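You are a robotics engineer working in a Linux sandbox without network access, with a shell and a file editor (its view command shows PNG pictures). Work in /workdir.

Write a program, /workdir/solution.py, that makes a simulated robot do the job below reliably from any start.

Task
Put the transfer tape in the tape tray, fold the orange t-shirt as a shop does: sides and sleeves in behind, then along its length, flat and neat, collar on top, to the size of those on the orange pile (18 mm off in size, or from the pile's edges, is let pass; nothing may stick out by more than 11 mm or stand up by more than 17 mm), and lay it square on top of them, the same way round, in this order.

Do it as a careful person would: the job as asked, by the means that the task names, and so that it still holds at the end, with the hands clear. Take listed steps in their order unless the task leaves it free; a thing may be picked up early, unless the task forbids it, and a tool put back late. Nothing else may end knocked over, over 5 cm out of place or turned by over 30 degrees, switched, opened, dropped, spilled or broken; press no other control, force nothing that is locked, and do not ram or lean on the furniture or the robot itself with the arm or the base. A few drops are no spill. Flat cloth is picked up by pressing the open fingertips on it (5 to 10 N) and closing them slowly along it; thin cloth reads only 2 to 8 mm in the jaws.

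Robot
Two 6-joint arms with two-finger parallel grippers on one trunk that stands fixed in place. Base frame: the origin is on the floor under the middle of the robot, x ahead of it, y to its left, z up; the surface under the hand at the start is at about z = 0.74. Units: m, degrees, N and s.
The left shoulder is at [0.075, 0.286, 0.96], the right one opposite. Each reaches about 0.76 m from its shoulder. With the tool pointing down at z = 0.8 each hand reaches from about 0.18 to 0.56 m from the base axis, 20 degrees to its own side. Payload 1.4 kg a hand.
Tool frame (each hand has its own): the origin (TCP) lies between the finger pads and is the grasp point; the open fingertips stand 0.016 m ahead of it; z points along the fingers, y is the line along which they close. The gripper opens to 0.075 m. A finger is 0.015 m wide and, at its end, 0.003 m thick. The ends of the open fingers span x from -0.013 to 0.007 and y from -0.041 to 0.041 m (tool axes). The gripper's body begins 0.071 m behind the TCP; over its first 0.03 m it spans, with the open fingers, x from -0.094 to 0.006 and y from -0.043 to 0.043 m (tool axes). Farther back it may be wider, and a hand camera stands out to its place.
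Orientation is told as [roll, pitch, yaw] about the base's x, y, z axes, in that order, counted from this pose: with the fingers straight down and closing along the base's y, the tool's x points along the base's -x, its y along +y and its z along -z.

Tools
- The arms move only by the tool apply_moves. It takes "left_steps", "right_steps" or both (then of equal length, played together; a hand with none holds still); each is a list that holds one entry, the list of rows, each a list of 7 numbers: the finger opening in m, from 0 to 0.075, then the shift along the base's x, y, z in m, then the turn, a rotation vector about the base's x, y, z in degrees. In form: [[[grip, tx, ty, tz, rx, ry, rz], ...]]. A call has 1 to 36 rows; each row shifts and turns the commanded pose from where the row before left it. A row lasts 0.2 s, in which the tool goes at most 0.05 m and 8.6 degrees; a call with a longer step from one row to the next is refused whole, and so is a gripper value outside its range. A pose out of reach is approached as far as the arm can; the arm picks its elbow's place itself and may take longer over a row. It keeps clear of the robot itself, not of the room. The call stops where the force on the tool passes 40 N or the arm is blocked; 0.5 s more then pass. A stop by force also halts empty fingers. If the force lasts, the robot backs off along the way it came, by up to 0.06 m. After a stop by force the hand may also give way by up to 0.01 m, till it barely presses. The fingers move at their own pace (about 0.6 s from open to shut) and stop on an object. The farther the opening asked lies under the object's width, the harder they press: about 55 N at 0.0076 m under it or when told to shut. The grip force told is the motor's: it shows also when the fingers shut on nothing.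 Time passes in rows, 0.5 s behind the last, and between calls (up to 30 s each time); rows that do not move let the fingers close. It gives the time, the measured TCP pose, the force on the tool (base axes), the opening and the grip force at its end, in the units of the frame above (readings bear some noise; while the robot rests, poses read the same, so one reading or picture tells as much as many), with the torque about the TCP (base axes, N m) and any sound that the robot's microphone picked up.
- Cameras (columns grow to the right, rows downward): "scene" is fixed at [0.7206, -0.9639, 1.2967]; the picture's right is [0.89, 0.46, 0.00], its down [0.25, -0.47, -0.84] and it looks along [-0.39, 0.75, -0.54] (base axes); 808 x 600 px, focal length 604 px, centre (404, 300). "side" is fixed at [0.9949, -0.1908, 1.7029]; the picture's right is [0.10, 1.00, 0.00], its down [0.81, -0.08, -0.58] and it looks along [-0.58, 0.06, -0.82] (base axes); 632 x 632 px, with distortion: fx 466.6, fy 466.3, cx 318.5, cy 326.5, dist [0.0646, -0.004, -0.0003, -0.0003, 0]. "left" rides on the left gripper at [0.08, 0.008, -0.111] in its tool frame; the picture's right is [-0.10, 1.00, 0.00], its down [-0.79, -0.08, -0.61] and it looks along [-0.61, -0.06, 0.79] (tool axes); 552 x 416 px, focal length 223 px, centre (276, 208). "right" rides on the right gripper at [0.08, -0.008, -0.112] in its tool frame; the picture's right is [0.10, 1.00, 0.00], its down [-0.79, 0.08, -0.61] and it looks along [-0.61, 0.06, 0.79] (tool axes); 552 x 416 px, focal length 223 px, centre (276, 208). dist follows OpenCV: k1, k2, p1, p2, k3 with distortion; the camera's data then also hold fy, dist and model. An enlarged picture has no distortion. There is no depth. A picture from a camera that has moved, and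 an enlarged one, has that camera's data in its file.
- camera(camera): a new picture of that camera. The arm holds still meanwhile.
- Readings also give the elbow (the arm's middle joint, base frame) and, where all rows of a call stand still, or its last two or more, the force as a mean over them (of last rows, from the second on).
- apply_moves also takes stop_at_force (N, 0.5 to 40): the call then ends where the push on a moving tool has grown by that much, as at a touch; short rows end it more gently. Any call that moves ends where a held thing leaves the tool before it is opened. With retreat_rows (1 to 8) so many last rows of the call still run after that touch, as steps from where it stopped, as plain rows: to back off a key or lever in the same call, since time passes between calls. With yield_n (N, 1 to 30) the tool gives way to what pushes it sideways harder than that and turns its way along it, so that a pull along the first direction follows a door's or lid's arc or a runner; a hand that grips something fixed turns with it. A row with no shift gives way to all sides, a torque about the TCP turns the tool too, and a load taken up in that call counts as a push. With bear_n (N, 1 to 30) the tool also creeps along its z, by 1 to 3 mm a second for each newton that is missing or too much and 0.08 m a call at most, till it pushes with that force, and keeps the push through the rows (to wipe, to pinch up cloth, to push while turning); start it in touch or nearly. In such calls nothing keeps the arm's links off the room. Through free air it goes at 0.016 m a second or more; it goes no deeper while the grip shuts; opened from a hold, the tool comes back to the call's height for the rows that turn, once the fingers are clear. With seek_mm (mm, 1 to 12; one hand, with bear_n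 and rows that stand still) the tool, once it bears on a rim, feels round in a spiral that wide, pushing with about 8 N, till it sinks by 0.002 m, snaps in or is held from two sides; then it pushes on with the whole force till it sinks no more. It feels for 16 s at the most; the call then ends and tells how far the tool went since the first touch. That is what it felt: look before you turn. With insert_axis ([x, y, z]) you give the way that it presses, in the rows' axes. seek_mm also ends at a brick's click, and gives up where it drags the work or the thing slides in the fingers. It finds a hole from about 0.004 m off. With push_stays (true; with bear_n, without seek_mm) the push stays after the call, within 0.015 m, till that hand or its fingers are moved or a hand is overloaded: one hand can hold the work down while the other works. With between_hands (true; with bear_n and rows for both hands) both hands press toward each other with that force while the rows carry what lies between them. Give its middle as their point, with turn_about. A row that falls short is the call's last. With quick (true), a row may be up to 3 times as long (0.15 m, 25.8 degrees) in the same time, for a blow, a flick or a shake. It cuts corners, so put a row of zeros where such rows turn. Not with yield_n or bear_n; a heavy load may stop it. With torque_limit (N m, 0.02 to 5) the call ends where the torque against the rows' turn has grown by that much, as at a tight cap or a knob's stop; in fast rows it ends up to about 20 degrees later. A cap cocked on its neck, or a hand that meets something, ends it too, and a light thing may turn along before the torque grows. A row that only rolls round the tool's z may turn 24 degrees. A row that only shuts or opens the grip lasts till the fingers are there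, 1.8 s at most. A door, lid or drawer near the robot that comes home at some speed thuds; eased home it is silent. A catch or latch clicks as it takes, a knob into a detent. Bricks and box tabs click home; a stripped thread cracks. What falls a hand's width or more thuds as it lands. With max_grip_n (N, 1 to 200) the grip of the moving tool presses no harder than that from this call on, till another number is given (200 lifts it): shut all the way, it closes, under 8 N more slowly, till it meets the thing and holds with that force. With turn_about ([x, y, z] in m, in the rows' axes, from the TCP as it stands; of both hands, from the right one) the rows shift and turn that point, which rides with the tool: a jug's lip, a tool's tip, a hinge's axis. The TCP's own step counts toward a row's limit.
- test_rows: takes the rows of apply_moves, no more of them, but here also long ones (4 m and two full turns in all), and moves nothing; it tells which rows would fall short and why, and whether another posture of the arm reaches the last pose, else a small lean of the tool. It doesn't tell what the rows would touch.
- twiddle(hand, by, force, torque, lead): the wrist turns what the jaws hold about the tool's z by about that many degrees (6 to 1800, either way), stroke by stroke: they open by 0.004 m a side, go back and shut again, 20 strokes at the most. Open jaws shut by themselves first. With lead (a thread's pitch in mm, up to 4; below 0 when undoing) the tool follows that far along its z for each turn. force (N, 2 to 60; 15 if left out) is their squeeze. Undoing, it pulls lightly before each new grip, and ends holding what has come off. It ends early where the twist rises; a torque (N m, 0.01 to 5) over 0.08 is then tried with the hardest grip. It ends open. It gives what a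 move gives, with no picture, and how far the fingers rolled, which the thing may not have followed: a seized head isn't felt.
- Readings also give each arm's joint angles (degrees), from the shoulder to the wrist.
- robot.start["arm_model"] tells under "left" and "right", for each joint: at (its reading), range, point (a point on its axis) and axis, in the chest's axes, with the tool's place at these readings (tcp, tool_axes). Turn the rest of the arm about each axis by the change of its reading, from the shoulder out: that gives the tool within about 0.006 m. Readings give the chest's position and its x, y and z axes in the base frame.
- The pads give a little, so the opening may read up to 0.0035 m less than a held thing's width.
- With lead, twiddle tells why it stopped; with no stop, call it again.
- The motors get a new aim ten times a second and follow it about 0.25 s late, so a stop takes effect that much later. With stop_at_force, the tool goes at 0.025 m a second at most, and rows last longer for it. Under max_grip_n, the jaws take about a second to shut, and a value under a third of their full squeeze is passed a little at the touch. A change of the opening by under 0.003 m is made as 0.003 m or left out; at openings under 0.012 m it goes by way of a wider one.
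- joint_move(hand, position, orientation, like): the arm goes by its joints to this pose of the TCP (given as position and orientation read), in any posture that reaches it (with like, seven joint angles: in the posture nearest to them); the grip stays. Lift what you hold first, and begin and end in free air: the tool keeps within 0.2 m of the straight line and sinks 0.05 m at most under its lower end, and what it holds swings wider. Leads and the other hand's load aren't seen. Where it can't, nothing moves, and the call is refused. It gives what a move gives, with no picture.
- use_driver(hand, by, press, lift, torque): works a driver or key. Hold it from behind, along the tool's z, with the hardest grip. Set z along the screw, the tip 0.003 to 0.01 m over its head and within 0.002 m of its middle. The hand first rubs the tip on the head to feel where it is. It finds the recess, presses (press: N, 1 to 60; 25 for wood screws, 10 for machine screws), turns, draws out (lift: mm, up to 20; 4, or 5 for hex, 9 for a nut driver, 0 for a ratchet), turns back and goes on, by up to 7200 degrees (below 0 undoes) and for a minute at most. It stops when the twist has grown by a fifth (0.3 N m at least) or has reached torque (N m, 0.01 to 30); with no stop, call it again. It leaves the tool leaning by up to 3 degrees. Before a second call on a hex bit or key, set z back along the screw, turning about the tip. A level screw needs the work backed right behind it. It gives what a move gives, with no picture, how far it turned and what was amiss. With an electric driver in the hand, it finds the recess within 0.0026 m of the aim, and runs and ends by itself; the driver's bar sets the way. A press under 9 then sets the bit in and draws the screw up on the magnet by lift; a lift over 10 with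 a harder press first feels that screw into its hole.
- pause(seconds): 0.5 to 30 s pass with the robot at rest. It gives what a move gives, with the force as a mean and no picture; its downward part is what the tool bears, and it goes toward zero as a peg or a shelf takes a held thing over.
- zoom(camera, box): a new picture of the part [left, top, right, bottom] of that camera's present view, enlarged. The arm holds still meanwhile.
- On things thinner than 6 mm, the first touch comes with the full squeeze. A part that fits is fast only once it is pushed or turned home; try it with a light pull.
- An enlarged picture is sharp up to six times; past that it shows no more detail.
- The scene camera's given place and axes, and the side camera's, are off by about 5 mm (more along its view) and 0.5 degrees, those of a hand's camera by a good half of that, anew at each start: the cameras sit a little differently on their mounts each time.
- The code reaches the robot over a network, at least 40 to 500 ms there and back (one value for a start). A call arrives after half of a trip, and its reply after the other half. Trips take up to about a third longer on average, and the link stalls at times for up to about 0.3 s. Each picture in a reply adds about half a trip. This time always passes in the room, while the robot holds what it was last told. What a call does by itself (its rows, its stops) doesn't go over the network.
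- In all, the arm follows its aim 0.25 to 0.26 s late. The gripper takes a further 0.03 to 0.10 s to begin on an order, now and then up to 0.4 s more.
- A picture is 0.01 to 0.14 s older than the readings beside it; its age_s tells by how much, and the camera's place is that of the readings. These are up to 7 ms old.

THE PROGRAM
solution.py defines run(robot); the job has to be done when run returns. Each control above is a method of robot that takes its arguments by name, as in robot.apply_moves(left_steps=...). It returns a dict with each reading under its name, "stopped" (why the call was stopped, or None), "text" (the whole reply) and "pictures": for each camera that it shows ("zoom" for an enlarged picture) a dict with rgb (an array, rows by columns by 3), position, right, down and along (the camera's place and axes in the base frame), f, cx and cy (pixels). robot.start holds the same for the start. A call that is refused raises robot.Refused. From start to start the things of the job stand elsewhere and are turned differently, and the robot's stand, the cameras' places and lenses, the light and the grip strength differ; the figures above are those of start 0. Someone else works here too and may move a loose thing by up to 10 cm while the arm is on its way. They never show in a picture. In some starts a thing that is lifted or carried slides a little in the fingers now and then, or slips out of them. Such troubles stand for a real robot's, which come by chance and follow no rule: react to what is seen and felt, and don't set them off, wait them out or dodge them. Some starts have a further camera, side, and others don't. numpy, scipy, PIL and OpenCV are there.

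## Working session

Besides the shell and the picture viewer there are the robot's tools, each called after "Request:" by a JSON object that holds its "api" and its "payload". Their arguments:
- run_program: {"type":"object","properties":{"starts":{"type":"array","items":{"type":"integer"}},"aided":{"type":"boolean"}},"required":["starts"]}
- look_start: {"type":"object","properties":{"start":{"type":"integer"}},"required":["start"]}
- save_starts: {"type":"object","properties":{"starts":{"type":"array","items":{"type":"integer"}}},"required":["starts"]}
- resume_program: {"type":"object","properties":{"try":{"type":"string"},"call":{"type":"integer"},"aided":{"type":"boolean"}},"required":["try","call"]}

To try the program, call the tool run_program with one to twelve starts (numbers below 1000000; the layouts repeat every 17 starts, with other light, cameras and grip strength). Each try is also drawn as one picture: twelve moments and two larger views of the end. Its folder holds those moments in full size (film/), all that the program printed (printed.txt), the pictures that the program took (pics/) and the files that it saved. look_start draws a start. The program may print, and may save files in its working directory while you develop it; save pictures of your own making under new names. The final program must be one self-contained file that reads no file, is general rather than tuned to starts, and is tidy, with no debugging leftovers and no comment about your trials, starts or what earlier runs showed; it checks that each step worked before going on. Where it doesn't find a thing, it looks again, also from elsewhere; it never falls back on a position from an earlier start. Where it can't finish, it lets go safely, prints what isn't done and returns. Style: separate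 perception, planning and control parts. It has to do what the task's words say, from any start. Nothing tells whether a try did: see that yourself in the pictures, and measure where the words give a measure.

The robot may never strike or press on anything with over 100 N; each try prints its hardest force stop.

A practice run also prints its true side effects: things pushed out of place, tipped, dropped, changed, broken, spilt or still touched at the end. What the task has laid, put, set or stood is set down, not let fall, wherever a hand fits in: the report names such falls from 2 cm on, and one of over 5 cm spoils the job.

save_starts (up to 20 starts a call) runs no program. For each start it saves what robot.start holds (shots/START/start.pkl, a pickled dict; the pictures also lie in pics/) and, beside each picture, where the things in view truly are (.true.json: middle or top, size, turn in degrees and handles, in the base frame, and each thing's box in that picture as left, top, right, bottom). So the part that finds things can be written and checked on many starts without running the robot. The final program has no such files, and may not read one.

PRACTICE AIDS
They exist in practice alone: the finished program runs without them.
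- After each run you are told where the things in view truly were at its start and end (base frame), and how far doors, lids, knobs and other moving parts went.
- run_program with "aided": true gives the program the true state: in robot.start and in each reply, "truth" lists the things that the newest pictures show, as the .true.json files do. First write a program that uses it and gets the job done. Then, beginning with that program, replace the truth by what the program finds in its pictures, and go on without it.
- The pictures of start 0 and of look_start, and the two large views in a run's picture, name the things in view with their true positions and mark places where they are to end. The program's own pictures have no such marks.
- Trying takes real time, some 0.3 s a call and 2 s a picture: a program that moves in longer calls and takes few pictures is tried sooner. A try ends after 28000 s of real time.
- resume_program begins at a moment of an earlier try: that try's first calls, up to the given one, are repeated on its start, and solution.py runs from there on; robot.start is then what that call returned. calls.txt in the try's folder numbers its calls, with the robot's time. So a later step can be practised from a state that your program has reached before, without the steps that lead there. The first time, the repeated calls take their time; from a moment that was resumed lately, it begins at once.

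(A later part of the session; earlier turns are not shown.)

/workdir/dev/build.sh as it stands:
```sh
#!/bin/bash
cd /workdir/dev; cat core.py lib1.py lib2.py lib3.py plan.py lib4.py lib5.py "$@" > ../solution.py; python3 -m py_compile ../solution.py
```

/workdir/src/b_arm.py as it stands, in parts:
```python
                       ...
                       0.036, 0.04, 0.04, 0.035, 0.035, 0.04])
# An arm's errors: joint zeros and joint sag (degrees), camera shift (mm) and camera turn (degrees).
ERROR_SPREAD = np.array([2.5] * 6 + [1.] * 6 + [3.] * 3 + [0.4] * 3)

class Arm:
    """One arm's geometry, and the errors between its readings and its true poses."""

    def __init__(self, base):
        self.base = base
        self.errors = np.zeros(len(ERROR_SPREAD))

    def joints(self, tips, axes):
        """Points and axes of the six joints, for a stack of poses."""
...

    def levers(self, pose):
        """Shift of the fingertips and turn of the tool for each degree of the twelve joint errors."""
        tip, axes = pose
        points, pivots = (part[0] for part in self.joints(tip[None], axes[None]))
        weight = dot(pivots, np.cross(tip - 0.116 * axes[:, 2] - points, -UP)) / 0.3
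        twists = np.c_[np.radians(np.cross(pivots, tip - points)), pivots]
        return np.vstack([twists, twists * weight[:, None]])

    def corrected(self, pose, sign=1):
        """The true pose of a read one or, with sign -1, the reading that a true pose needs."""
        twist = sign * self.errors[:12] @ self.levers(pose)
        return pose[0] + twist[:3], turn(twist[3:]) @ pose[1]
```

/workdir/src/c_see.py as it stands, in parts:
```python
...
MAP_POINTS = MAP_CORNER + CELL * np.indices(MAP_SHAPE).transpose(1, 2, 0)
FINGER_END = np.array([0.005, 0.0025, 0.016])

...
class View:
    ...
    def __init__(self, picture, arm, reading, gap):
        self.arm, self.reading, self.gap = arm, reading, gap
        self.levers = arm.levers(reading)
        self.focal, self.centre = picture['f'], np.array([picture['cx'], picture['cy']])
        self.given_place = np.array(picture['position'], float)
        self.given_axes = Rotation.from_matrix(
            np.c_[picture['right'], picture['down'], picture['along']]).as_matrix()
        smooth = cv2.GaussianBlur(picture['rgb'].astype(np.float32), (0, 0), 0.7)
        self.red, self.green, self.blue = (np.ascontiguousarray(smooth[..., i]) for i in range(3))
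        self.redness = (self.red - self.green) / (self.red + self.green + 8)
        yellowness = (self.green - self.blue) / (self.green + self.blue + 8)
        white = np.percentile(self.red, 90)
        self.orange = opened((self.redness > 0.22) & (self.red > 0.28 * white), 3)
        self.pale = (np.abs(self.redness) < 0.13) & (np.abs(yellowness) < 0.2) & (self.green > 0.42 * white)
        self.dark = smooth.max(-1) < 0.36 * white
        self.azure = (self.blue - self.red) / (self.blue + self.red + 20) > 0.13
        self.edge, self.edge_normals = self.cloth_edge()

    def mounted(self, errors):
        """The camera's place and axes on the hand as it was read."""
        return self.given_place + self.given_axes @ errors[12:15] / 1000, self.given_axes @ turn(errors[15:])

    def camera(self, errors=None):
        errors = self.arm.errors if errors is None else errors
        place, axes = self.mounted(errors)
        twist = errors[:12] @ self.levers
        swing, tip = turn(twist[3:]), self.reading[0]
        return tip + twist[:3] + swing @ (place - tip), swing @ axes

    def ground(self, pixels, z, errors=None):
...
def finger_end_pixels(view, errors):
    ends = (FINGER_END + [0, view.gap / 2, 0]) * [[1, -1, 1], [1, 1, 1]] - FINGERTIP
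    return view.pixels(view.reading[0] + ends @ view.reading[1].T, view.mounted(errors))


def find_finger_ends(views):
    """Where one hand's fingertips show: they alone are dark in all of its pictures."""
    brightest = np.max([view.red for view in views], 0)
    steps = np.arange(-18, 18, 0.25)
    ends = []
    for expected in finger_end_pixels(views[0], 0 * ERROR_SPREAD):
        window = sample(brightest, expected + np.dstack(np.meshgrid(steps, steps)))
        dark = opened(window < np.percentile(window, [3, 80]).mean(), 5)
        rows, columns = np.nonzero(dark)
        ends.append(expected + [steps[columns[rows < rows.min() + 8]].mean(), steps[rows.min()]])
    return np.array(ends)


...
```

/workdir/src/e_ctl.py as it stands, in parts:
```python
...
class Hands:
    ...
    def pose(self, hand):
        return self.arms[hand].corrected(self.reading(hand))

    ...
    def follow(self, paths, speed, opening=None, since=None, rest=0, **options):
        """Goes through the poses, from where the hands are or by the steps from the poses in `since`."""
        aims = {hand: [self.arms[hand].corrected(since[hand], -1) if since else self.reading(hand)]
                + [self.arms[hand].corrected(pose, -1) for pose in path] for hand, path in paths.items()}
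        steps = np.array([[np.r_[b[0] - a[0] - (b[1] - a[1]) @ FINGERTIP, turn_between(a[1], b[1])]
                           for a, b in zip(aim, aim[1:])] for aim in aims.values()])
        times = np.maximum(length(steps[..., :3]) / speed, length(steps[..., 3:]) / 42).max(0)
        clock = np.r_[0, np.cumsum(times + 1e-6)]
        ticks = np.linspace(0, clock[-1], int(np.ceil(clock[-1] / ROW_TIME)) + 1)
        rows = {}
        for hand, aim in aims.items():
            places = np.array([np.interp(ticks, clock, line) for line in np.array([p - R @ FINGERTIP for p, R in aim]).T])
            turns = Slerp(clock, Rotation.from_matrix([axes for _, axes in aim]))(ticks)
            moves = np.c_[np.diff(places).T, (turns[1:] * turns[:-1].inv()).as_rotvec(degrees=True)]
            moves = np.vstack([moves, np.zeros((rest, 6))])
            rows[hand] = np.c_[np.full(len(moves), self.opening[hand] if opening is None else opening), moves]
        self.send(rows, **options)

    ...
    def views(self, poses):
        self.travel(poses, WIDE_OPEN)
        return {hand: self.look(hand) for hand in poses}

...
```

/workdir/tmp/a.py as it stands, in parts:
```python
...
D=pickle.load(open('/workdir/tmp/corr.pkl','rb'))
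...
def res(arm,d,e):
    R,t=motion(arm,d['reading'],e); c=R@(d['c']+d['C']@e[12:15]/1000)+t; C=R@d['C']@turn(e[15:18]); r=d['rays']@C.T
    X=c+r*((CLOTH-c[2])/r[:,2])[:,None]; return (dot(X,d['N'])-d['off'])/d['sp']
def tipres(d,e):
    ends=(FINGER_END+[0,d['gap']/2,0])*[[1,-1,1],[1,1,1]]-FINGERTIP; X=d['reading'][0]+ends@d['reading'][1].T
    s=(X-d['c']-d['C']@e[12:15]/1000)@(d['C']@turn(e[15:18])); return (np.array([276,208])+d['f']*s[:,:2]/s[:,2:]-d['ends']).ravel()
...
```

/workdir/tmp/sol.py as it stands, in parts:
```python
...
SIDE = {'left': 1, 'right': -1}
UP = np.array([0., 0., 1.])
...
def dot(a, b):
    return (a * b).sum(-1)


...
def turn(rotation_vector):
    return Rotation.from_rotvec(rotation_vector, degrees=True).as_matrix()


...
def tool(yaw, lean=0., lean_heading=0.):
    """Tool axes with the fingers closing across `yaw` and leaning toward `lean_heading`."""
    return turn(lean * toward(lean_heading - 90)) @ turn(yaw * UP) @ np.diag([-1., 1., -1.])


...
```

```bash
cd /workdir; cat src/build.sh; cat src/x1.py; echo ----; cat tmp/a.py; echo ----; cat tmp/b.py; echo ----; cat tmp/c.py; ls runs | tail -30; ls runs/022* | head -30
```

```text
#!/bin/bash
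cd /workdir/src; cat a_base.py b_arm.py c_see.py d_plan.py e_ctl.py f_job.py z_dev.py "$@" > ../solution.py; cp ../solution.py ../tmp/sol.py; python3 -m py_compile ../solution.py
def main(robot):
    job = begin(robot)
    views = job.survey(); truth(job.shirt); checkpoint(job, 'survey')
    log('tape', find_tape(views), TAP.truth['transfer tape']['centre']); t = find_tray(views); log('tray', t and (t.origin, t.heading), TAP.truth['tape tray'])
    c = np.array(TAP.truth['folded orange t-shirt']['centre'])
    for twist, slant in ((0, (0, 0)), (70, (0, 20)), (-70, (0, -20))):
        job.look_at({'right': c, 'left': np.array(TAP.truth['tape tray']['centre'])}, 0.33, twist=twist, slant=slant)
    job.look_at({'right': np.array(TAP.truth['transfer tape']['centre'])}, 0.22)
    checkpoint(job, 'end')
----
import sys; sys.path.insert(0,'/workdir/src')
from off import *
np.set_printoptions(precision=1)
D=pickle.load(open('/workdir/tmp/corr.pkl','rb'))
def motion(arm,reading,e,cache={}):
    k=id(reading)
    if k not in cache:
        P,A=(p[0] for p in arm.joints(reading[0][None],reading[1][None])); w=dot(A,np.cross(reading[0]-0.116*reading[1][:,2]-P,-UP))/0.3; cache[k]=P,A,w
    P,A,w=cache[k]; Rs=turn(A*(e[:6]+e[6:12]*w+e[23:29]*np.tanh(w/0.03))[:,None])
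    R=turn(np.r_[e[21:23],0]); t=arm.base-R@arm.base+e[18:21]/1000
    for Ri,p in zip(Rs,P): t=t+R@(p-Ri@p); R=R@Ri
    return R,t
def res(arm,d,e):
    R,t=motion(arm,d['reading'],e); c=R@(d['c']+d['C']@e[12:15]/1000)+t; C=R@d['C']@turn(e[15:18]); r=d['rays']@C.T
    X=c+r*((CLOTH-c[2])/r[:,2])[:,None]; return (dot(X,d['N'])-d['off'])/d['sp']
def tipres(d,e):
    ends=(FINGER_END+[0,d['gap']/2,0])*[[1,-1,1],[1,1,1]]-FINGERTIP; X=d['reading'][0]+ends@d['reading'][1].T
    s=(X-d['c']-d['C']@e[12:15]/1000)@(d['C']@turn(e[15:18])); return (np.array([276,208])+d['f']*s[:,:2]/s[:,2:]-d['ends']).ravel()
models={'base':np.r_[[4]*6,[1e-3]*6,[3]*3,[.4]*3,[30]*3,1e-3,1e-3,[1e-3]*6],'sag':np.r_[[4]*6,[1]*6,[3]*3,[.4]*3,[30]*3,1e-3,1e-3,[1e-3]*6],'tilt':np.r_[[4]*6,[1]*6,[3]*3,[.4]*3,[30]*3,1,1,[1e-3]*6],'lash':np.r_[[4]*6,[1]*6,[3]*3,[.4]*3,[30]*3,1e-3,1e-3,[0.5]*6]}
T=[];E=[]
for k,ds in D.items():
    arm=Arm(np.array([0.06,0.3*SIDE[k[1]],0.96])); ds=[d for d in ds if d['rms']<1.2]; out=[]
    for name,S in models.items():
        f=lambda x:np.r_[np.concatenate([res(arm,d,x*S) for d in ds])/3,x]
        e=least_squares(f,np.zeros(len(S)),loss='soft_l1',max_nfev=15).x*S; out.append((name,np.sqrt(np.mean(np.concatenate([res(arm,d,e) for d in ds])**2)),e))
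    e=out[1][2]; T.append(np.mean([tipres(d,e) for d in ds],0)); E.append(e)
    print(k[0][9:],k[1][0],len(ds),' '.join('%.2f'%o[1] for o in out),'q',e[:6],'sag',e[7:12],'mount',e[12:18],'base',e[18:21],'tip',T[-1])
print(np.mean(T,0),np.std(T,0)); print(np.mean(E,0)); print(np.std(E,0))
----
exec(open('/workdir/tmp/a.py').read().split('models=')[0])
S=np.r_[[4]*6,[2]*6,[3]*3,[.4]*3,[30]*3,1e-3,1e-3,[1e-3]*6]
L=[];R_=[]
for k,ds in D.items():
    arm=Arm(np.array([0.06,0.3*SIDE[k[1]],0.96])); alld=ds
    if k==('022_start112','right'): ds=ds[:4]+ds[5:]
    f=lambda x:np.r_[np.concatenate([res(arm,d,x*S) for d in ds])/3,x]
    e=least_squares(f,np.zeros(len(S)),loss='soft_l1',max_nfev=15).x*S
    if k==('022_start112','right'):
        print(e,[round(np.sqrt(np.mean(res(arm,d,e)**2)),1) for d in alld])
        arms,views=load(k[0]); v=[v for v in views[:18] if v.hand=='right'][4]; fr=true_shirt(views[3].truth['orange t-shirt']); d=alld[4]
        R,t=motion(arm,d['reading'],e); v.camera=lambda e_=None:(R@(d['c']+d['C']@e[12:15]/1000)+t,R@d['C']@turn(e[15:18])); a=overlay(v,[fr.world(SHIRT)])
        x=d['x']; v.camera=lambda e_=None:(v.reading[0]+x[:3]/1000+turn(x[3:])@(v.given_place-v.reading[0]),turn(x[3:])@v.given_axes); b=overlay(v,[fr.world(SHIRT)])
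    for d in ds: L.append(np.c_[d['local'],d['n'],res(arm,d,e)*d['sp'],d['sp']])
L=np.vstack(L); np.save('/workdir/tmp/L.npy',L)
im=np.full((900,1300,3),255,np.uint8)
d,n=nearest_side(L[:,:2],SHIRT); P=L[:,:2]-d[:,None]*n+n*L[:,4:5]*8
for p in P[L[:,5]<0.002]: cv2.circle(im,(int(650+p[1]*1900),int(70+p[0]*1600)),1,(200,0,0),-1)
cv2.polylines(im,[np.c_[650+SHIRT[:,1]*1900,70+SHIRT[:,0]*1600].astype(np.int32)],True,(0,0,255),1)
cv2.imwrite('/workdir/tmp/m.png',np.hstack([im,cv2.resize(np.vstack([a,b]),(597,900))]))
----
import sys; sys.path.insert(0,'/workdir/src')
from off import *
np.set_printoptions(precision=1)
arms,views=load('023_start112'); fr=true_shirt(views[3].truth['orange t-shirt'])
for i,v in enumerate([v for v in views if v.hand=='right']):
    if i//4 not in (3,4,5,8): continue
    c0,C0=v.given_place,v.given_axes; tip=v.reading[0]; x=np.zeros(6)
    def cam(e): R=turn(e[3:6]); return tip+e[:3]/1000+R@(c0-tip),R@C0
    v.camera=cam
    for reach in (0.08,0.06,0.04,0.025,0.015,0.01,0.007,0.007):
        o,sp=v.outline(CLOTH,x); L=fr.local(o.points); dd,n=nearest_side(L,SHIRT)
        g=(abs(dd)<reach)&(dot(n@fr.axes,o.normals)>0.85)&(sp<0.006); off=dot(L,n)[g]-dd[g]
        f=lambda x:np.r_[(dot(fr.local(v.ground(v.edge[g],CLOTH,x)),n[g])-off)/sp[g],x/[8,8,8,5,5,5]]
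        r=least_squares(f,x,loss='soft_l1'); x=r.x
    print(i//4,x,c0*1000,cam(x)[0]*1000)
017_start7
018_start0
018_start12
018_start14
018_start24
018_start3
018_start41
018_start58
018_start7
019_start24
020_start41
021_start0
021_start12
021_start14
021_start16
021_start3
021_start7
022_start102
022_start104
022_start106
022_start107
022_start108
022_start110
022_start111
022_start112
022_start113
022_start114
022_start115
022_start116
023_start112
runs/022_start102:
calls.txt
film
film.png
log.txt
pics
printed.txt
seen.pkl
solution.py
state_end.pkl
state_survey.pkl

runs/022_start104:
calls.txt
film
film.png
log.txt
pics
printed.txt
seen.pkl
solution.py
state_end.pkl
state_survey.pkl

runs/022_start106:
calls.txt
film
film.png
log.txt
pics
```

```bash
cd /workdir; cat dev/lib4.py; echo -----; cat dev/lib5.py; echo ----; cat dev/e12.py; echo ----; cat dev/e14.py; echo ----; cat dev/e15.py
```

```text
Z0 = 0.742
def P3(p, z=Z0): return np.array([p[0], p[1], z])
def heading(v): return np.degrees(np.arctan2(v[1], v[0]))

def plan(paths, tag='', **kw):
    P, f = fit_leans(paths, **kw)
    log('  plan', tag, 'fault %.2f' % f, 'lean', np.abs(fit_leans.x).max(0).round(0).tolist())
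    return P

def cut(P, a, b=None): return {h: p[a:b] for h, p in P.items()}
def run_on(m, P, a, b=None, **kw):
    return m.go(cut(P, a, b), origin={h: p[a - 1] for h, p in P.items()}, **kw)
def raised(pose, d): return pose[0] + d * UP, pose[1]

def take(m, P, opening, force=8, step=0.01):
    hs = list(P)
    m.go({h: [raised(P[h][0], 0.06), raised(P[h][0], 0.02)] for h in hs}, speed=[0.25, 0.1], grip={h: opening for h in hs}, spin=42)
    m.go({h: [raised(P[h][0], 0.008)] for h in hs}, speed=0.06)
    m.say('over', hs)
    m.send({h: [[opening, 0, 0, 0, 0, 0, 0]] * 6 for h in hs}, bear_n=force, insert_axis=[0, 0, -1])
    m.say('bear', hs)
    gs = list(np.arange(opening - step, 0.0115, -step)) + [0]
    m.send({h: [[g, 0, 0, -1e-4, 0, 0, 0] for g in gs] for h in hs})
    m.say('closed', hs)

def let_go(m, hs, opening=0.022, back=None):
    m.send({h: [[opening, 0, 0, 0, 0, 0, 0]] for h in hs})
    m.go({h: [(m.pose(h)[0] - 0.03 * m.pose(h)[1][:, 2] + 0.01 * UP + (back[h] if back else 0), m.pose(h)[1])] for h in hs}, speed=0.1)

def park(m):
    m.go({h: [raised(m.pose(h), 0.03), tcp([0.32, s * 0.38, 0.9], tool(-s * 50, 0))] for h, s in (('left', 1), ('right', -1))}, speed=0.24, spin=42)

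def thing(r, name): return [t for t in r['truth'] if t['name'] == name and 'centre' in t][0]

def radial_tool(h, p, pitch): return tool(heading(np.asarray(p) - LIMB[h].base), pitch)
def need_pitch(h, p): return np.interp(np.linalg.norm((np.asarray(p) - LIMB[h].base)[:2]), [0.46, 0.53, 0.59, 0.65], [0, 16, 30, 44])

def carry_tape(m, h, a, b, zb):
    pitch = max(need_pitch(h, a), need_pitch(h, b))
    Ra, Rb = radial_tool(h, a, pitch), radial_tool(h, b, pitch); a = P3(a, 0.747); b = P3(b, zb)
    m.go({h: [tcp(a - 0.09 * Ra[:, 2], Ra), tcp(a - 0.03 * Ra[:, 2], Ra)]}, grip={h: 0.075}, speed=0.24, spin=42)
    m.go({h: [tcp(a + 0.008 * Ra[:, 2] * [1, 1, 0], Ra)]}, speed=0.08)
    m.send({h: [[0.0, 0, 0, 0, 0, 0, 0]]}, max_grip_n=15); m.say('tape', [h])
    m.go({h: [tcp(a - 0.09 * Ra[:, 2], Ra), tcp(b - 0.09 * Rb[:, 2], Rb), tcp(b + 0.012 * UP, Rb)]}, speed=0.24, spin=42)
    m.go({h: [tcp(b + 0.008 * Rb[:, 2] * [1, 1, 0], Rb)]}, speed=0.06); m.say('down', [h])
    m.send({h: [[0.07, 0, 0, 0, 0, 0, 0]]}, max_grip_n=200)
    s = 1 if h == 'left' else -1
    m.go({h: [tcp(b - 0.08 * Rb[:, 2], Rb), tcp([0.32, s * 0.38, 0.9], tool(-s * 50, 0))]}, speed=0.24, spin=42)

def spin_ccw(m, frame, goal, target=-90):
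    n, u, v = frame; c = n + 0.23 * u; angle = wrap(target - heading(-u))
    tips = {'left': n + 0.36 * u + 0.145 * v, 'right': n + 0.075 * u - 0.15 * v}; yaw0 = {'left': -35, 'right': -65}
    fs = np.linspace(0, 1, 10)
    P = plan({h: [(c + f * (P3(goal) - c) + turn(UP, f * angle) @ (tips[h] - c), tool(yaw0[h] + f * angle)) for f in fs] for h in HANDS}, 'spin', level=range(10))
    m.go({h: [raised(P[h][0], 0.06), raised(P[h][0], 0.02)] for h in HANDS}, speed=[0.25, 0.1], grip={h: 0.07 for h in HANDS}, spin=42)
    m.go({h: [raised(P[h][0], 0.006)] for h in HANDS}, speed=0.06)
    m.send({h: [[0.07, 0, 0, 0, 0, 0, 0]] * 5 for h in HANDS}, bear_n=4, insert_axis=[0, 0, -1]); m.say('bear')
    run_on(m, P, 1, speed=0.09, bear_n=4, insert_axis=[0, 0, -1]); m.say('turned')
    m.go({h: [(m.pose(h)[0] - 0.05 * m.pose(h)[1][:, 2], m.pose(h)[1])] for h in HANDS}, speed=0.15)
    park(m)

def flip_fold(m, robot, frame, half=0.10, endx=0.27, endy=0., opening=0.035, top=0.39, hangx=0.58):
    n, u, v = frame; far = -v
    us = {'right': 0.065, 'left': 0.445}; S = {'right': 1, 'left': -1}; paths = {}
    for h in HANDS:
        a = n + us[h] * u + half * far; e = np.array([endx, endy + us[h] - 0.24, Z0]); g = P3([hangx, e[1]], Z0 + top)
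        pts = [a] + [a + f * (g - a) * [f, f, 1] for f in (0.08, 0.3, 0.55, 0.8, 1)]
        pts += [e + (g - e) * [x, 0, z] for x, z in ((0.9, 0.88), (0.7, 0.68), (0.48, 0.48), (0.27, 0.28), (0.1, 0.12), (0, 0.025))]
        yaws = np.interp(range(12), [0, 5], [heading(far), 0]) + 90 * S[h]
        paths[h] = [(p, tool(y)) for p, y in zip(pts, yaws)]
    P = plan(paths, 'flip', level=[0])
    take(m, P, opening)
    m.go(cut(P, 1, 2), speed=0.1); m.say('lifted')
    m.go(cut(P, 2, 6), speed=0.16); m.say('hang')
    snap(robot, 'hang', [hangx, endy, 0.93], 0.55)
    run_on(m, P, 6, speed=0.14); m.say('laid')
    let_go(m, HANDS); park(m)

def fold_over(m, robot, t, near, width=0.212, lost=0.015, opening=0.03, arch=0.55, inset=0.014):
    c = np.array(t['own_corners']); c[:, 2] = Z0
    hem = c[:2][np.argmax(c[:2, 0])]; sl = c[2:][np.argmax(c[2:, 0])]
    o, far = near; u = np.cross(UP, far); paths = {}
    for h, a in (('left', hem - inset * (far + u)), ('right', sl - inset * (1.5 * far - u))):
        r = (a - o) @ far - width - lost / 2
        pts = [a + r * (np.cos(th) - 1) * far + (arch * r * np.sin(th) + 0.02 * min(1, th)) * UP for th in np.radians([0, 25, 60, 90, 120, 150, 180])]
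        paths[h] = [(p, tool(heading(far), 15)) for p in pts]
        log(h, a, r)
    P = plan(paths, 'over', level=[0])
    take(m, P, opening)
    snap(robot, 'opinch', o + 0.2 * far, 0.5)
    m.go(cut(P, 1, 2), speed=0.1); m.say('lifted')
    m.go(cut(P, 2, None), speed=0.12); m.say('laid')
    snap(robot, 'olaid', o + 0.15 * far, 0.5)
    let_go(m, HANDS); park(m)
-----

def which(robot):
    import os, re
    return int(re.search(r'start(\d+)', os.getcwd()).group(1))

def snap(robot, tag, X, size=0.45, cams=('side',)):
    ims = []; t = None
    for c in cams:
        if c not in FIXED:
            st = robot.start.get('pictures', {})
            FIXED[c] = st[c] if c in st else robot.camera(camera=c)['pictures'][c]
        r = zoomat(robot, c, X, size, FIXED[c])
        if r is None: continue
        ims.append(r['pictures']['zoom']['rgb']); t = shirt_truth(r) or t
    for i, p in enumerate(ims): cv2.imwrite('z%02d_%s_%d.jpg' % (len(SAVE), tag, i), p[:, :, ::-1])
    SAVE.append(tag)
    if t: log('  PIC', tag, {k: t[k] for k in ('corners', 'own_corners', 'neck', 'top_z')})
    return t

def flip_fold(m, robot, frame, half=0.10, endx=0.26, endy=0., opening=0.03, top=0.385, hangx=0.68, us=(0.06, 0.45), bow=0., speed=0.14, pull=0.004, endlean=0):
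    n, u, v = frame; far = -v
    us = {'right': us[0], 'left': us[1]}; S = {'right': 1, 'left': -1}; paths = {}
    for h in HANDS:
        a = n + us[h] * u + half * far; e = np.array([endx, endy + us[h] - 0.24 - S[h] * pull, Z0]); g = P3([hangx, e[1]], Z0 + top)
        pts = [a] + [a + f * (g - a) * [f, f, 1] for f in (0.08, 0.3, 0.55, 0.8, 1)]
        pts += [e + (g - e) * [x, 0, x + bow * 4 * x * (1 - x)] + (1 - x) * 0.01 * UP for x in (0.85, 0.65, 0.45, 0.27, 0.12, 0)]
        yaws = np.interp(range(12), [0, 5], [heading(far), 0]) + 90 * S[h]
        lean = np.interp(range(12), [8, 11], [0, endlean])
        paths[h] = [(p, turn([0, -1, 0], l) @ tool(y)) for p, y, l in zip(pts, yaws, lean)]
    P = plan(paths, 'flip', level=[0])
    take(m, P, opening)
    m.go(cut(P, 1, 2), speed=0.1); m.say('lifted')
    m.go(cut(P, 2, 6), speed=0.2); m.say('hang')
    run_on(m, P, 6, speed=speed); m.say('laid')
    let_go(m, HANDS); park(m)

def fold_over(m, robot, t, width=0.212, lost=0.015, opening=0.025, arch=0.55, inset=0.012, hemaxis='x', endpitch=45, endz=0.02):
    c = np.array(t['own_corners']); c[:, 2] = Z0
    k = np.array(t['corners']); k[:, 2] = Z0; k = k[np.argsort(k[:, 0])[:2]]; k = k[np.argsort(k[:, 1])]
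    u = unit(k[1] - k[0]); far = np.cross(u, UP); o = k[0]
    hem = c[:2][np.argmax(c[:2, 0])]; sl = c[2:][np.argmax(c[2:, 0])]; paths = {}
    log('from near fold: hem %.3f sleeve %.3f neck %.3f' % ((hem - o) @ far, (sl - o) @ far, (np.array(t['neck']) - o) @ far))
    for h, a in (('left', hem - inset * (far + u)), ('right', sl - inset * 1.6 * far)):
        r = (a - o) @ far - width - lost / 2
        ths = np.radians([0, 25, 60, 90, 120, 150, 180])
        pts = [a + r * (np.cos(th) - 1) * far + (arch * r * np.sin(th) + endz * min(1, th)) * UP for th in ths]
        p0 = need_pitch(h, a); yaw = heading(far) - (90 if h == 'left' and hemaxis == 'x' else 0)
        if h == 'left' and hemaxis == 'x': p0 = 0
        paths[h] = [(p, turn(-u, p0 + (endpitch - p0) * th / np.pi) @ tool(yaw)) for p, th in zip(pts, ths)]
        log(h, a, r)
    P = plan(paths, 'over', level=[0])
    take(m, P, opening)
    m.go(cut(P, 1, 2), speed=0.1); m.say('lifted')
    m.go(cut(P, 2, 4), speed=0.12)
    snap(robot, 'omid', o + 0.2 * far + 0.24 * u, 0.5)
    run_on(m, P, 4, speed=0.12); m.say('laid')
    snap(robot, 'olaid', o + 0.15 * far + 0.24 * u, 0.5)
    let_go(m, HANDS); park(m)
    return o, heading(far)

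def strip_of(t):
    n = P3(t['neck']); c = np.array([P3(k) for k in t['corners']])
    o = np.argsort(np.linalg.norm(c - n, axis=1)); top, hem = c[o[:2]], c[o[2:]]
    u = unit(hem.mean(0) - top.mean(0)); v = np.cross(UP, u)
    top = top[np.argsort(-top @ v)]; hem = hem[np.argsort(-hem @ v)]
    return dict(left=top[0], right=top[1]), dict(left=hem[0], right=hem[1]), u, v

def slide(m, contacts, pivot, angle, goal, yaw0, opening=0.07, n=7, force=4):
    fs = np.linspace(0, 1, n); hs = list(contacts)
    P = plan({h: [(pivot + f * (P3(goal) - pivot) + turn(UP, f * angle) @ (contacts[h] - pivot), tool(yaw0[h] + f * angle)) for f in fs] for h in hs}, 'slide', level=range(n))
    m.go({h: [raised(P[h][0], 0.08), raised(P[h][0], 0.03)] for h in hs}, speed=[0.25, 0.1], grip={h: opening for h in hs}, spin=42)
    m.go({h: [raised(P[h][0], 0.01)] for h in hs}, speed=0.06)
    m.send({h: [[opening, 0, 0, 0, 0, 0, 0]] * 5 for h in hs}, bear_n=force, insert_axis=[0, 0, -1]); m.say('bear')
    run_on(m, P, 1, speed=0.09, bear_n=force, insert_axis=[0, 0, -1]); m.say('turned')
    m.go({h: [(m.pose(h)[0] - 0.05 * m.pose(h)[1][:, 2], m.pose(h)[1])] for h in hs}, speed=0.15)
    park(m)

def handpics(robot, tag, hs=HANDS):
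    for h in hs: cv2.imwrite('z%02d_%s_%s.jpg' % (len(SAVE), tag, h), robot.camera(camera=h)['pictures'][h]['rgb'][:, :, ::-1])
    SAVE.append(tag)

def collar_paths(top, hem, u, v, fold_at, diag=15, inset=(0.018, 0.012), endlean=20, H=0.225, over=0.0):
    S = dict(left=1, right=-1); paths = {}; th = heading(u)
    for h in HANDS:
        a = top[h] + inset[0] * u - S[h] * inset[1] * v
        g = a + fold_at * u + H * UP; e = g + (H + over) * u - (H - 0.022) * UP
        pts = [a + f * (g - a) for f in (0, 0.1, 0.4, 0.7, 1)] + [g + f * (e - g) + 0.08 * f * (1 - f) * (u + UP) for f in (0.25, 0.5, 0.75, 1)]
        lean = np.interp(range(9), [0, 4, 8], [0, 0, endlean])
        paths[h] = [(p, turn(v, l) @ tool(th - 90 - S[h] * diag)) for p, l in zip(pts, lean)]
    return paths

def collar_fold(m, robot, t, fold_at=0.0, opening=0.03, **kw):
    top, hem, u, v = strip_of(t)
    P = plan(collar_paths(top, hem, u, v, fold_at, **kw), 'collar', level=[0])
    c = (top['left'] + top['right']) / 2 + fold_at * u
    take(m, P, opening); handpics(robot, 'cpinch')
    m.go(cut(P, 1, 2), speed=0.1); m.say('lifted')
    m.go(cut(P, 2, 5), speed=0.14); m.say('top')
    snap(robot, 'ctop', c + 0.1 * u + 0.1 * UP, 0.42, ('scene', 'side'))
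    run_on(m, P, 5, 7, speed=0.12)
    snap(robot, 'cmid', c + 0.1 * u + 0.05 * UP, 0.4)
    run_on(m, P, 7, speed=0.12); m.say('laid')
    snap(robot, 'claid', c + 0.12 * u, 0.35)
    let_go(m, HANDS); park(m)
    return c, heading(u)

def roll_paths(top, u, v, prof, diag=15, inset=(0.03, 0.015)):
    S = dict(left=1, right=-1); paths = {}; th = heading(u)
    for h in HANDS:
        a = top[h] + inset[0] * u - S[h] * inset[1] * v
        paths[h] = [(a + s * u + z * UP, tool(th - 90 - S[h] * diag)) for s, z in prof]
    return paths

def roll_profile(H=0.40, back=-0.05, turn_at=0.30, fold=0.38, end=0.15):
    return [(0, 0), (back * 0.2, 0.03), (back, 0.15), (back, 0.28), (back, H), (back + 0.33 * (turn_at - back), H), (back + 0.66 * (turn_at - back), H), (turn_at, H),
            ((turn_at + fold) / 2 + 0.02, (H + 0.25) / 2), (fold + 0.03, 0.25), (fold - 0.06, 0.19), ((fold + end) / 2 - 0.03, 0.12), (end, 0.05), (end + 0.005, 0.022)]

def roll_fold(m, robot, P, c, u):
    m.go(cut(P, 1, 2), speed=0.1); m.say('lifted')
    m.go(cut(P, 2, 5), speed=0.16); m.say('top')
    snap(robot, 'rtop', c + 0.1 * u + 0.18 * UP, 0.55, ('scene', 'side'))
    run_on(m, P, 5, 7, speed=0.16)
    snap(robot, 'rover', c + 0.15 * u + 0.18 * UP, 0.55, ('scene', 'side'))
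    run_on(m, P, 7, 10, speed=0.16)
    snap(robot, 'rfar', c + 0.3 * u + 0.1 * UP, 0.45, ('scene', 'side'))
    run_on(m, P, 10, speed=0.12); m.say('laid')
    snap(robot, 'rlaid', c + 0.28 * u, 0.35)
    let_go(m, HANDS); park(m)
----
def run(robot):
    m = Motion(robot); h = 'right'; m.grip[h] = 0
    pc = np.array([0.32, -0.545]); ph = 8; T = 0.2; off = 41
    g = m.tip(h)[:2]; a0 = 58 + off - 180; a1 = ph + off - 180
    P0 = g - T * dirv(a0)
    e = pc - 0.112 * dirv(ph) - 0.095 * dirv(ph + 90); P1 = e - T * dirv(a1)
    L = np.linalg.norm(P1 - P0)
    P, A = bez([P0, P0 + 0.3 * L * dirv(a0), P1 - 0.45 * L * dirv(a1), P1], 20)
    H = P + T * np.array([dirv(a) for a in A]); s = np.r_[0, np.cumsum(np.linalg.norm(np.diff(H, axis=0), axis=1))]
    z = np.interp(s, [0, 0.08, s[-1] - 0.08, s[-1]], [0.765, 0.835, 0.845, 0.797])
    Q, f = fit_leans({h: [(np.r_[p, zz], tool(a + 180 - off - 90)) for p, a, zz in zip(H, A, z)]}); path = Q[h]
    log(f, np.c_[H, A, z].round(3))
    for i, (k0, k1) in enumerate([(1, 7), (7, 12), (12, 16), (16, 20)]):
        m.go({h: path[k0:k1]}, speed=0.09); m.say('drag', [h])
        local(snap(robot, 'drag%d' % i, np.r_[P[k1 - 1] + 0.05 * dirv(A[k1 - 1]), 0.79], 0.4), pc, ph)
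    m.send({h: [[0.03, 0, 0, 0, 0, 0, 0]]})
    pa = np.r_[dirv(ph), 0]
    m.go({h: [tcp(m.tip(h) + 0.1 * UP, m.pose(h)[1]), tcp([0.35, -0.15, 0.92], tool(0))]}, speed=0.15)
    local(snap(robot, 'done', np.r_[pc, 0.79], 0.35), pc, ph)
----
VAR = {7: ({}, {}), 3: (dict(bow=0.1), dict(arch=0.8)), 14: (dict(bow=-0.08), dict(hemaxis='y')), 24: (dict(speed=0.24), dict(endpitch=15)),
       0: (dict(endlean=20), dict(opening=0.018, inset=0.008)), 12: (dict(hangx=0.65), dict(arch=0.3)), 41: (dict(top=0.36), dict(endz=0.04)), 58: (dict(us=(0.04, 0.465)), dict(opening=0.035, inset=0.017))}
def run(robot):
    m = Motion(robot)
    v1, v2 = VAR[which(robot)]; log(v1, v2)
    r = robot.start; t = shirt_truth(r)
    n, u, v = frame_of(t); y0 = (n + 0.25 * u)[1]
    park(m)
    yc = min(y0 + 0.06, 0.06)
    spin_ccw(m, (n, u, v), (0.385, yc), target=-84)
    t = snap(robot, 'spun', [0.385, yc, Z0], 0.6)
    flip_fold(m, robot, frame_of(t), endy=yc, **v1)
    t = snap(robot, 'flipped', [0.42, yc, Z0], 0.55); local(t, [0.26, yc], 0)
    o, a = fold_over(m, robot, t, **v2)
    t = snap(robot, 'strip', [0.37, yc, Z0], 0.5); local(t, o, a)
----
def run(robot):
    m = Motion(robot)
    t = snap(robot, 'strip', [0.37, 0, Z0], 0.5)
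    top, hem, u, v = strip_of(t); c = (top['left'] + top['right']) / 2
    th = 40
    slide(m, dict(right=c + 0.04 * u, left=c + 0.40 * u), c, th - heading(u), (0.33, -0.06), dict(right=0, left=0))
    t = snap(robot, 'spun2', [0.5, 0.1, Z0], 0.5)
    c, a = collar_fold(m, robot, t, fold_at=-0.02)
    t = snap(robot, 'packet', c + 0.12 * dir3(a), 0.33, ('scene', 'side')); local(t, c, a)
```

```bash
cd /workdir/src; python3 - <<'EOF'
s=open('b_arm.py').read()
i=s.index("# An arm's errors"); j=s.index("class Arm:")
s=s[:i]+'''# An arm's errors: joint zeros and sag (degrees), camera shift (mm), camera turn (degrees), base shift (mm).
USUAL_ERRORS = np.array([0, -2.5, 1.5, 0, 0, 0, 0, 1, -1.5, 4, 1.5, 1.5, 0, 0, 0, 0, 0, 0, 0, 0, -6.])
ERROR_SPREAD = np.array([0.5, 2, 2, 5, 2, 3, 1, 1, 1, 2, 2, 2, 3, 3, 3, 0.4, 0.4, 0.4, 25, 3, 6])


'''+s[j:]
s=s.replace("self.errors = np.zeros(len(ERROR_SPREAD))","self.errors = USUAL_ERRORS")
i=s.index("    def levers")
s=s[:i]+'''    def chain(self, reading):
        """The joints' points and axes at a read pose, and how the hand's weight loads them."""
        tip, axes = reading
        points, pivots = (part[0] for part in self.joints(tip[None], axes[None]))
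        return points, pivots, dot(pivots, np.cross(tip - 0.116 * axes[:, 2] - points, -UP)) / 0.3

    def true_pose(self, reading):
        rotation, shift = displacement(self.chain(reading), self.errors)
        return rotation @ reading[0] + shift, rotation @ reading[1]

    def reading_for(self, pose):
        reading = pose
        for _ in range(4):
            rotation, shift = displacement(self.chain(reading), self.errors)
            reading = (pose[0] - shift) @ rotation, rotation.T @ pose[1]
        return reading


def displacement(chain, errors):
    """The rotation and shift that lead from the hand as it is read to the true one."""
    points, pivots, loads = chain
    rotation, shift = np.eye(3), errors[18:] / 1000
    for point, step in zip(points, turn(pivots * (errors[:6] + loads * errors[6:12])[:, None])):
        rotation, shift = rotation @ step, shift + rotation @ (point - step @ point)
    return rotation, shift


'''
open('b_arm.py','w').write(s)

s=open('c_see.py').read()
s=s.replace("self.levers = arm.levers(reading)","self.chain = arm.chain(reading)")
s=s.replace("turn(errors[15:])","turn(errors[15:18])")
s=s.replace('''        twist = errors[:12] @ self.levers
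        swing, tip = turn(twist[3:]), self.reading[0]
        return tip + twist[:3] + swing @ (place - tip), swing @ axes
''','''        rotation, shift = displacement(self.chain, errors)
        return rotation @ place + shift, rotation @ axes
''')
s=s.replace("FINGER_END = np.array([0.005, 0.0025, 0.016])","FINGER_END = np.array([0.0075, 0.0015, 0.016])")
s=s.replace("finger_end_pixels(views[0], 0 * ERROR_SPREAD)","finger_end_pixels(views[0], USUAL_ERRORS)")
open('c_see.py','w').write(s)
s=open('e_ctl.py').read()
s=s.replace("self.arms[hand].corrected(self.reading(hand))","self.arms[hand].true_pose(self.reading(hand))")
s=s.replace("self.arms[hand].corrected(since[hand], -1)","self.arms[hand].reading_for(since[hand])").replace("self.arms[hand].corrected(pose, -1)","self.arms[hand].reading_for(pose)")
open('e_ctl.py','w').write(s)
EOF
cat > /workdir/tmp/a2.py <<'EOF'
exec(open('/workdir/tmp/a.py').read().split('models=')[0])
np.set_printoptions(precision=1,linewidth=250)
S=np.r_[ERROR_SPREAD,1e-3,1e-3,[1e-3]*6]; M=np.r_[USUAL_ERRORS,np.zeros(8)]
T=[];E=[];G=[]
for k,ds in D.items():
    arm=Arm(np.array([0.06,0.3*SIDE[k[1]],0.96])); ds=[d for d in ds if d['rms']<1.2]
    if k==('022_start112','right'): ds=ds[:4]+ds[5:]
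    f=lambda x:np.r_[np.concatenate([res(arm,d,M+x*S) for d in ds])/3,np.mean([tipres(d,M+x*S) for d in ds[:3]],0)/0.7,x]
    e=M+least_squares(f,np.zeros(len(S)),loss='soft_l1',max_nfev=15).x*S
    T.append(np.mean([tipres(d,e) for d in ds],0)); E.append(e[:21]); arm.errors=e[:21]
    g=[]
    for p in ((0.4,0.1,0.75),(0.35,0.3,0.75),(0.3,0.3,0.85),(0.5,0.3,0.8),(0.27,0.3,0.97)):
        p=np.array(p)*[1,SIDE[k[1]],1]; g.append((arm.true_pose((p,tool(0)))[0]-p)*1000)
    G.append(np.ravel(g))
    print(k[0][9:],k[1][0],len(ds),'%.2f'%np.sqrt(np.mean(np.concatenate([res(arm,d,e) for d in ds])**2)),e[:21],'tip',T[-1])
print(np.mean(T,0),np.std(T,0)); print(np.mean(E,0)); print(np.std(E,0)); print(np.array(G)); print(np.mean(G,0),np.std(G,0))
EOF
./build.sh x1.py; cd ../tmp; time python3 a2.py
```

```text
102 l 9 0.77 [ 0.2 -4.   2.6 -2.2 -0.4 -0.3  0.   1.6 -2.4  4.1  1.3  6.1 -1.7 -4.5  2.4 -0.  -0.1 -0.1 -9.1 -1.  -7.5] tip [-0.3 -0.1  0.8 -0.2]
102 r 9 0.76 [-0.  -2.2  0.9 -0.2  0.1  0.2  0.   0.8 -1.   5.1  2.6  3.8  0.9 -3.3  0.5  0.3  0.1  0.  -3.4 -1.  -5.6] tip [-0.3  0.  -0.6  0.1]
104 l 9 0.88 [  0.2  -1.6   1.   -2.5  -0.9   0.7   0.    1.   -1.7   3.8   0.4   2.8  -0.   -4.4  -2.1  -0.6  -0.    0.  -13.9  -2.8  -1.4] tip [-0.7  0.5  0.7  0.5]
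104 r 9 0.71 [-0.7 -2.7  1.7  4.8 -1.6 -4.3  0.   1.2 -1.6  6.4  4.7  2.  -1.2 -2.1  2.8  0.8  0.2  0.1 18.2  2.  -8.1] tip [0.3 0.  0.6 0.1]
106 l 9 0.88 [-0.1 -3.5  2.9  3.5 -1.   0.7 -0.   1.6 -2.5  4.9  2.3  5.3  2.9 -1.4  0.1  0.2 -0.2 -0.2 15.8 -3.  -6.9] tip [-1.9 -0.4  0.1 -0.1]
106 r 9 0.77 [  0.2  -2.2   1.4  -1.3   1.2   0.7  -0.    1.1  -3.1   7.5   2.    6.9  -0.9  -3.2  -4.2  -0.5  -0.3  -0.1 -13.1   1.1  -4.5] tip [-0.4  0.4  0.7  0.4]
107 l 9 0.79 [-0.1 -1.8  0.8  0.2 -0.6  0.1 -0.   0.8 -1.6  4.7  1.6  4.6 -1.3  1.5  2.4  0.5 -0.1  0.1 -3.8  0.1 -4.2] tip [ 0.1  0.1  0.8 -0.1]
107 r 9 0.86 [-0.2 -2.3  1.8  2.   0.1 -0.9  0.   1.  -2.4  4.8  1.9 10.9  2.8 -2.1  2.1 -0.4  0.1  0.2  6.1  1.6 -8.5] tip [ 1.5  0.1  0.2 -0.3]
108 l 9 0.82 [ 0.3 -2.3  0.9  0.3  0.4  0.5 -0.   0.8 -0.8  3.1  0.7  4.9  0.9 -1.8  3.5 -0.1 -0.3 -0.1 -0.3  0.4 -7.5] tip [-0.2  0.1  1.1 -0.1]
108 r 9 0.72 [ 0.3 -2.6  2.   2.   0.9  3.1  0.   1.1 -1.4  5.3  3.4  2.3  1.3 -3.2  7.6 -0.  -0.2  0.3 10.  -2.1 -4.4] tip [ 0.1  0.6 -0.2  0. ]
110 l 9 0.73 [-0.3 -2.6  2.   0.4 -0.9 -3.4  0.   1.  -2.2  5.8  2.   3.  -2.1 -1.4  0.8  0.2  0.2 -0.2  0.7  1.7 -5.9] tip [-0.2  0.2 -0.5  0.7]
110 r 9 0.90 [ 0.2 -3.   2.6  1.3  1.3  0.2  0.   1.2 -2.1  5.2  2.9  4.3 -2.8 -2.3  4.3  0.4 -0.1 -0.1  7.2  2.  -5.7] tip [-0.6 -0.3  0.5  0.3]
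111 l 9 0.74 [ 0.1 -3.8  2.7  3.9  0.8  1.   0.   1.6 -1.8  4.8  2.7  1.1 -1.5  0.2  0.1  0.5  0.1 -0.3 19.3  0.9 -7.3] tip [-0.2  0.3  0.2  0.5]
111 r 9 1.01 [ -0.3  -4.2   3.6   0.8  -0.8  -3.8  -0.    1.8  -3.6   5.3   3.3   9.7  -0.3  -2.4   2.9   0.2   0.6  -0.1   3.2   1.6 -11.8] tip [ 0.5 -1.4  0.4 -1.6]
112 l 9 0.77 [-0.5 -2.7  1.9  0.1 -2.  -0.8  0.   1.  -1.4  5.1  2.8  1.9 -1.5 -2.5  5.5  0.4 -0.   0.6  2.6 -0.9 -3.5] tip [ 0.3  0.9  0.9 -0.1]
112 r 8 1.57 [ -0.3  -3.5   3.5   9.6  -1.3  -4.9  -0.    2.5  -4.5  11.7   3.3  11.8  -0.2  -1.9  -0.4   0.    0.4   0.3  38.2   3.1 -14. ] tip [ 1.4  1.2 -3.6  0.8]
113 l 9 0.79 [ 0.3 -2.   0.3  0.2  0.8  1.2  0.   0.8 -0.9  4.5  1.1  2.1  1.7 -2.4  5.4 -0.2  0.1 -0.2 -4.9 -0.3 -5.3] tip [-1.3  0.4 -0.1  0.7]
113 r 9 0.94 [ -0.1  -2.3   1.8  -1.8  -0.2   3.   -0.    1.1  -3.    6.4   2.5   5.7   2.3  -5.4   3.7  -0.   -0.2  -0.3 -12.9  -3.4  -3.6] tip [-0.6  0.5  0.6  1.1]
114 l 9 0.92 [ 0.1 -2.2  1.5  4.9 -0.7  0.5 -0.   1.2 -2.5  4.8  1.6  6.5 -3.3 -1.5 -0.4  0.1  0.1  0.1 17.6 -2.1 -8.8] tip [-0.3  0.7  0.7  0.4]
114 r 9 0.70 [ 0.3 -2.6  1.7 -0.9  1.1 -1.3 -0.   0.9 -1.8  6.   2.5  8.1 -1.3 -3.1  1.9  0.1  0.2 -0.3 -6.5  1.8 -5.4] tip [-0.2 -0.1  0.   0.1]
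115 l 9 0.85 [-0.2 -2.5  1.4  6.3 -0.6 -1.8  0.   1.4 -1.8  4.2  1.   9.  -1.  -1.2 -5.4  0.1  0.  -0.3 23.8  1.8 -7.5] tip [0.  0.5 0.6 1. ]
115 r 9 0.77 [ 0.1 -2.7  2.5 -0.8  0.8  0.6  0.   1.  -2.2  6.9  3.5  4.1  1.2 -2.   6.5  0.4 -0.  -0.3 -2.4  0.3 -4.4] tip [ 0.1 -1.1 -0.  -0.3]
116 l 9 0.73 [ 0.4 -2.5  1.3 -0.3  1.5 -0.4  0.   0.9 -1.4  5.4  0.6  2.4  0.3 -2.   1.8 -0.1  0.3  0.1 -4.3  3.2 -3.5] tip [-1.2 -0.1  0.2  0.7]
116 r 9 0.84 [-0.4 -2.7  1.7  0.3  0.1 -0.9 -0.   1.2 -2.5  5.2  2.2  6.3  0.8 -5.2 -0.7 -0.1 -0.1 -0.1 -3.8  2.3 -7.1] tip [-0.2  0.3  0.1  0.1]
[-0.2  0.1  0.2  0.2] [0.7 0.6 0.9 0.5]
[-0.  -2.7  1.8  1.3 -0.1 -0.4  0.   1.2 -2.1  5.5  2.2  5.2 -0.2 -2.4  1.7  0.1  0.  -0.   3.5  0.3 -6.3]
[ 0.3  0.7  0.8  2.9  1.   2.   0.   0.4  0.8  1.6  1.   2.9  1.7  1.5  3.1  0.3  0.2  0.2 12.8  1.9  2.7]
[[  1.9  -3.9   0.1   0.6   0.9  -0.8   0.9   0.8  -2.    2.5   1.4  -0.   -1.6   0.7  -2.6]
 [  2.3   1.1   0.8   2.5  -1.2  -0.3   1.8  -1.2  -0.9   2.4  -1.3   1.   -0.6  -1.1  -1.3]
 [  1.5  -5.5  -0.4   0.8   1.6  -0.1   1.8   1.4   0.7   1.4   2.1  -0.6   0.5   1.3   1.2]
 [  2.7  -9.7   1.1  -0.2   0.8   0.5   0.1   1.4  -0.3   0.8  -1.    0.7  -1.7   1.8  -0.8]
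 [  2.2   7.7   0.3  -2.5  -0.    0.9  -1.    0.1  -0.3   0.4  -0.4   0.4  -2.1   0.2  -0.8]
 [  2.3   6.9   0.7   2.   -0.8  -0.1   3.5  -1.    1.3   3.3  -0.2   1.4   0.8  -1.2   2.3]
 [  1.7  -0.9   0.8   1.4   1.7   0.3   1.6   1.8   0.7   1.5   1.4   1.2  -0.6   1.8   1. ]
 [  2.9  -3.4  -1.9  -0.3  -0.6  -2.6   0.9  -0.4  -2.6   1.7  -1.2  -1.4  -0.8  -0.3  -2.4]
 [  2.    0.1  -0.3   1.9   0.6  -1.4   0.8   0.4  -2.3   1.5   1.3  -0.2  -1.6   0.3  -2.9]
 [  2.2  -5.8   0.   -0.3  -1.3   0.6   0.3  -1.5  -0.6   1.5  -0.5   0.1  -0.4  -1.7  -1.2]
 [  2.9  -0.5   0.3   1.3   0.7  -0.6   2.    0.9  -1.2   3.4  -0.2   0.9   0.4   1.1  -1.4]
 [  2.9  -3.6   0.2  -0.9  -0.8  -0.    0.2  -1.   -1.4   2.1  -0.2   0.7  -0.7  -1.1  -2.1]
 [  1.7   9.5   2.3  -1.1  -0.4   1.9  -0.7  -0.5   0.    1.1  -0.    1.8  -2.2  -0.5  -1.1]
 [  0.8  -2.5  -3.1  -2.2  -0.   -4.3  -0.2   0.2  -5.2   1.8  -0.7  -3.3  -2.    0.3  -5.5]
 [  4.2   1.5   1.4   1.9   2.2   1.4   2.1   2.6   0.2   3.5   0.9   2.    0.8   2.9  -0.6]
 [  1.9 -17.6  -5.4  -3.8   2.5  -3.2   1.    2.7  -2.4   0.6   1.8  -7.1   0.8   2.9  -1.7]
 [  1.4  -2.8   1.9   2.7  -0.3   0.7   1.5  -0.6   0.7   1.3   0.5   1.9  -1.6  -0.8   0.7]
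 [  0.8   5.    1.6   0.5  -1.3   0.2   2.1  -1.2   0.9   2.7  -1.7   1.7   0.1  -1.1   1.5]
 [  4.1   8.8  -1.3  -0.3   0.8  -1.    1.2   0.7  -0.5   1.2   1.1  -0.8  -0.6   0.7  -0.1]
 [  1.7   2.6   0.9   0.8  -1.4  -0.2   0.8  -1.6  -1.    2.1  -0.7   1.6  -1.2  -1.8  -1.4]
 [  2.5  12.8   1.4  -1.    1.6   2.3  -0.3   1.8   2.3  -0.5   1.1   1.6  -2.3   1.9   2.3]
 [  2.7   0.8  -0.2   0.5  -1.   -0.9   1.8  -1.1  -1.8   3.6  -0.7  -0.    1.   -1.2  -2.3]
 [  0.8  -1.8   3.9   1.9   0.2   2.2   1.5  -0.1   1.6   2.3   1.2   3.6  -0.9  -0.3   1.2]
 [  1.8   0.7  -0.5  -0.5  -0.6  -1.4   0.4  -0.2  -1.1   0.8  -1.6  -0.3  -2.    0.   -0.9]]
[ 2.2 -0.   0.2  0.2  0.2 -0.3  1.   0.2 -0.6  1.8  0.1  0.3 -0.8  0.2 -0.8] [0.9 6.5 1.8 1.6 1.1 1.6 1.  1.3 1.6 1.  1.1 2.  1.  1.3 1.8]
real	0m7.553s
user	0m14.563s
sys	0m0.084s
```

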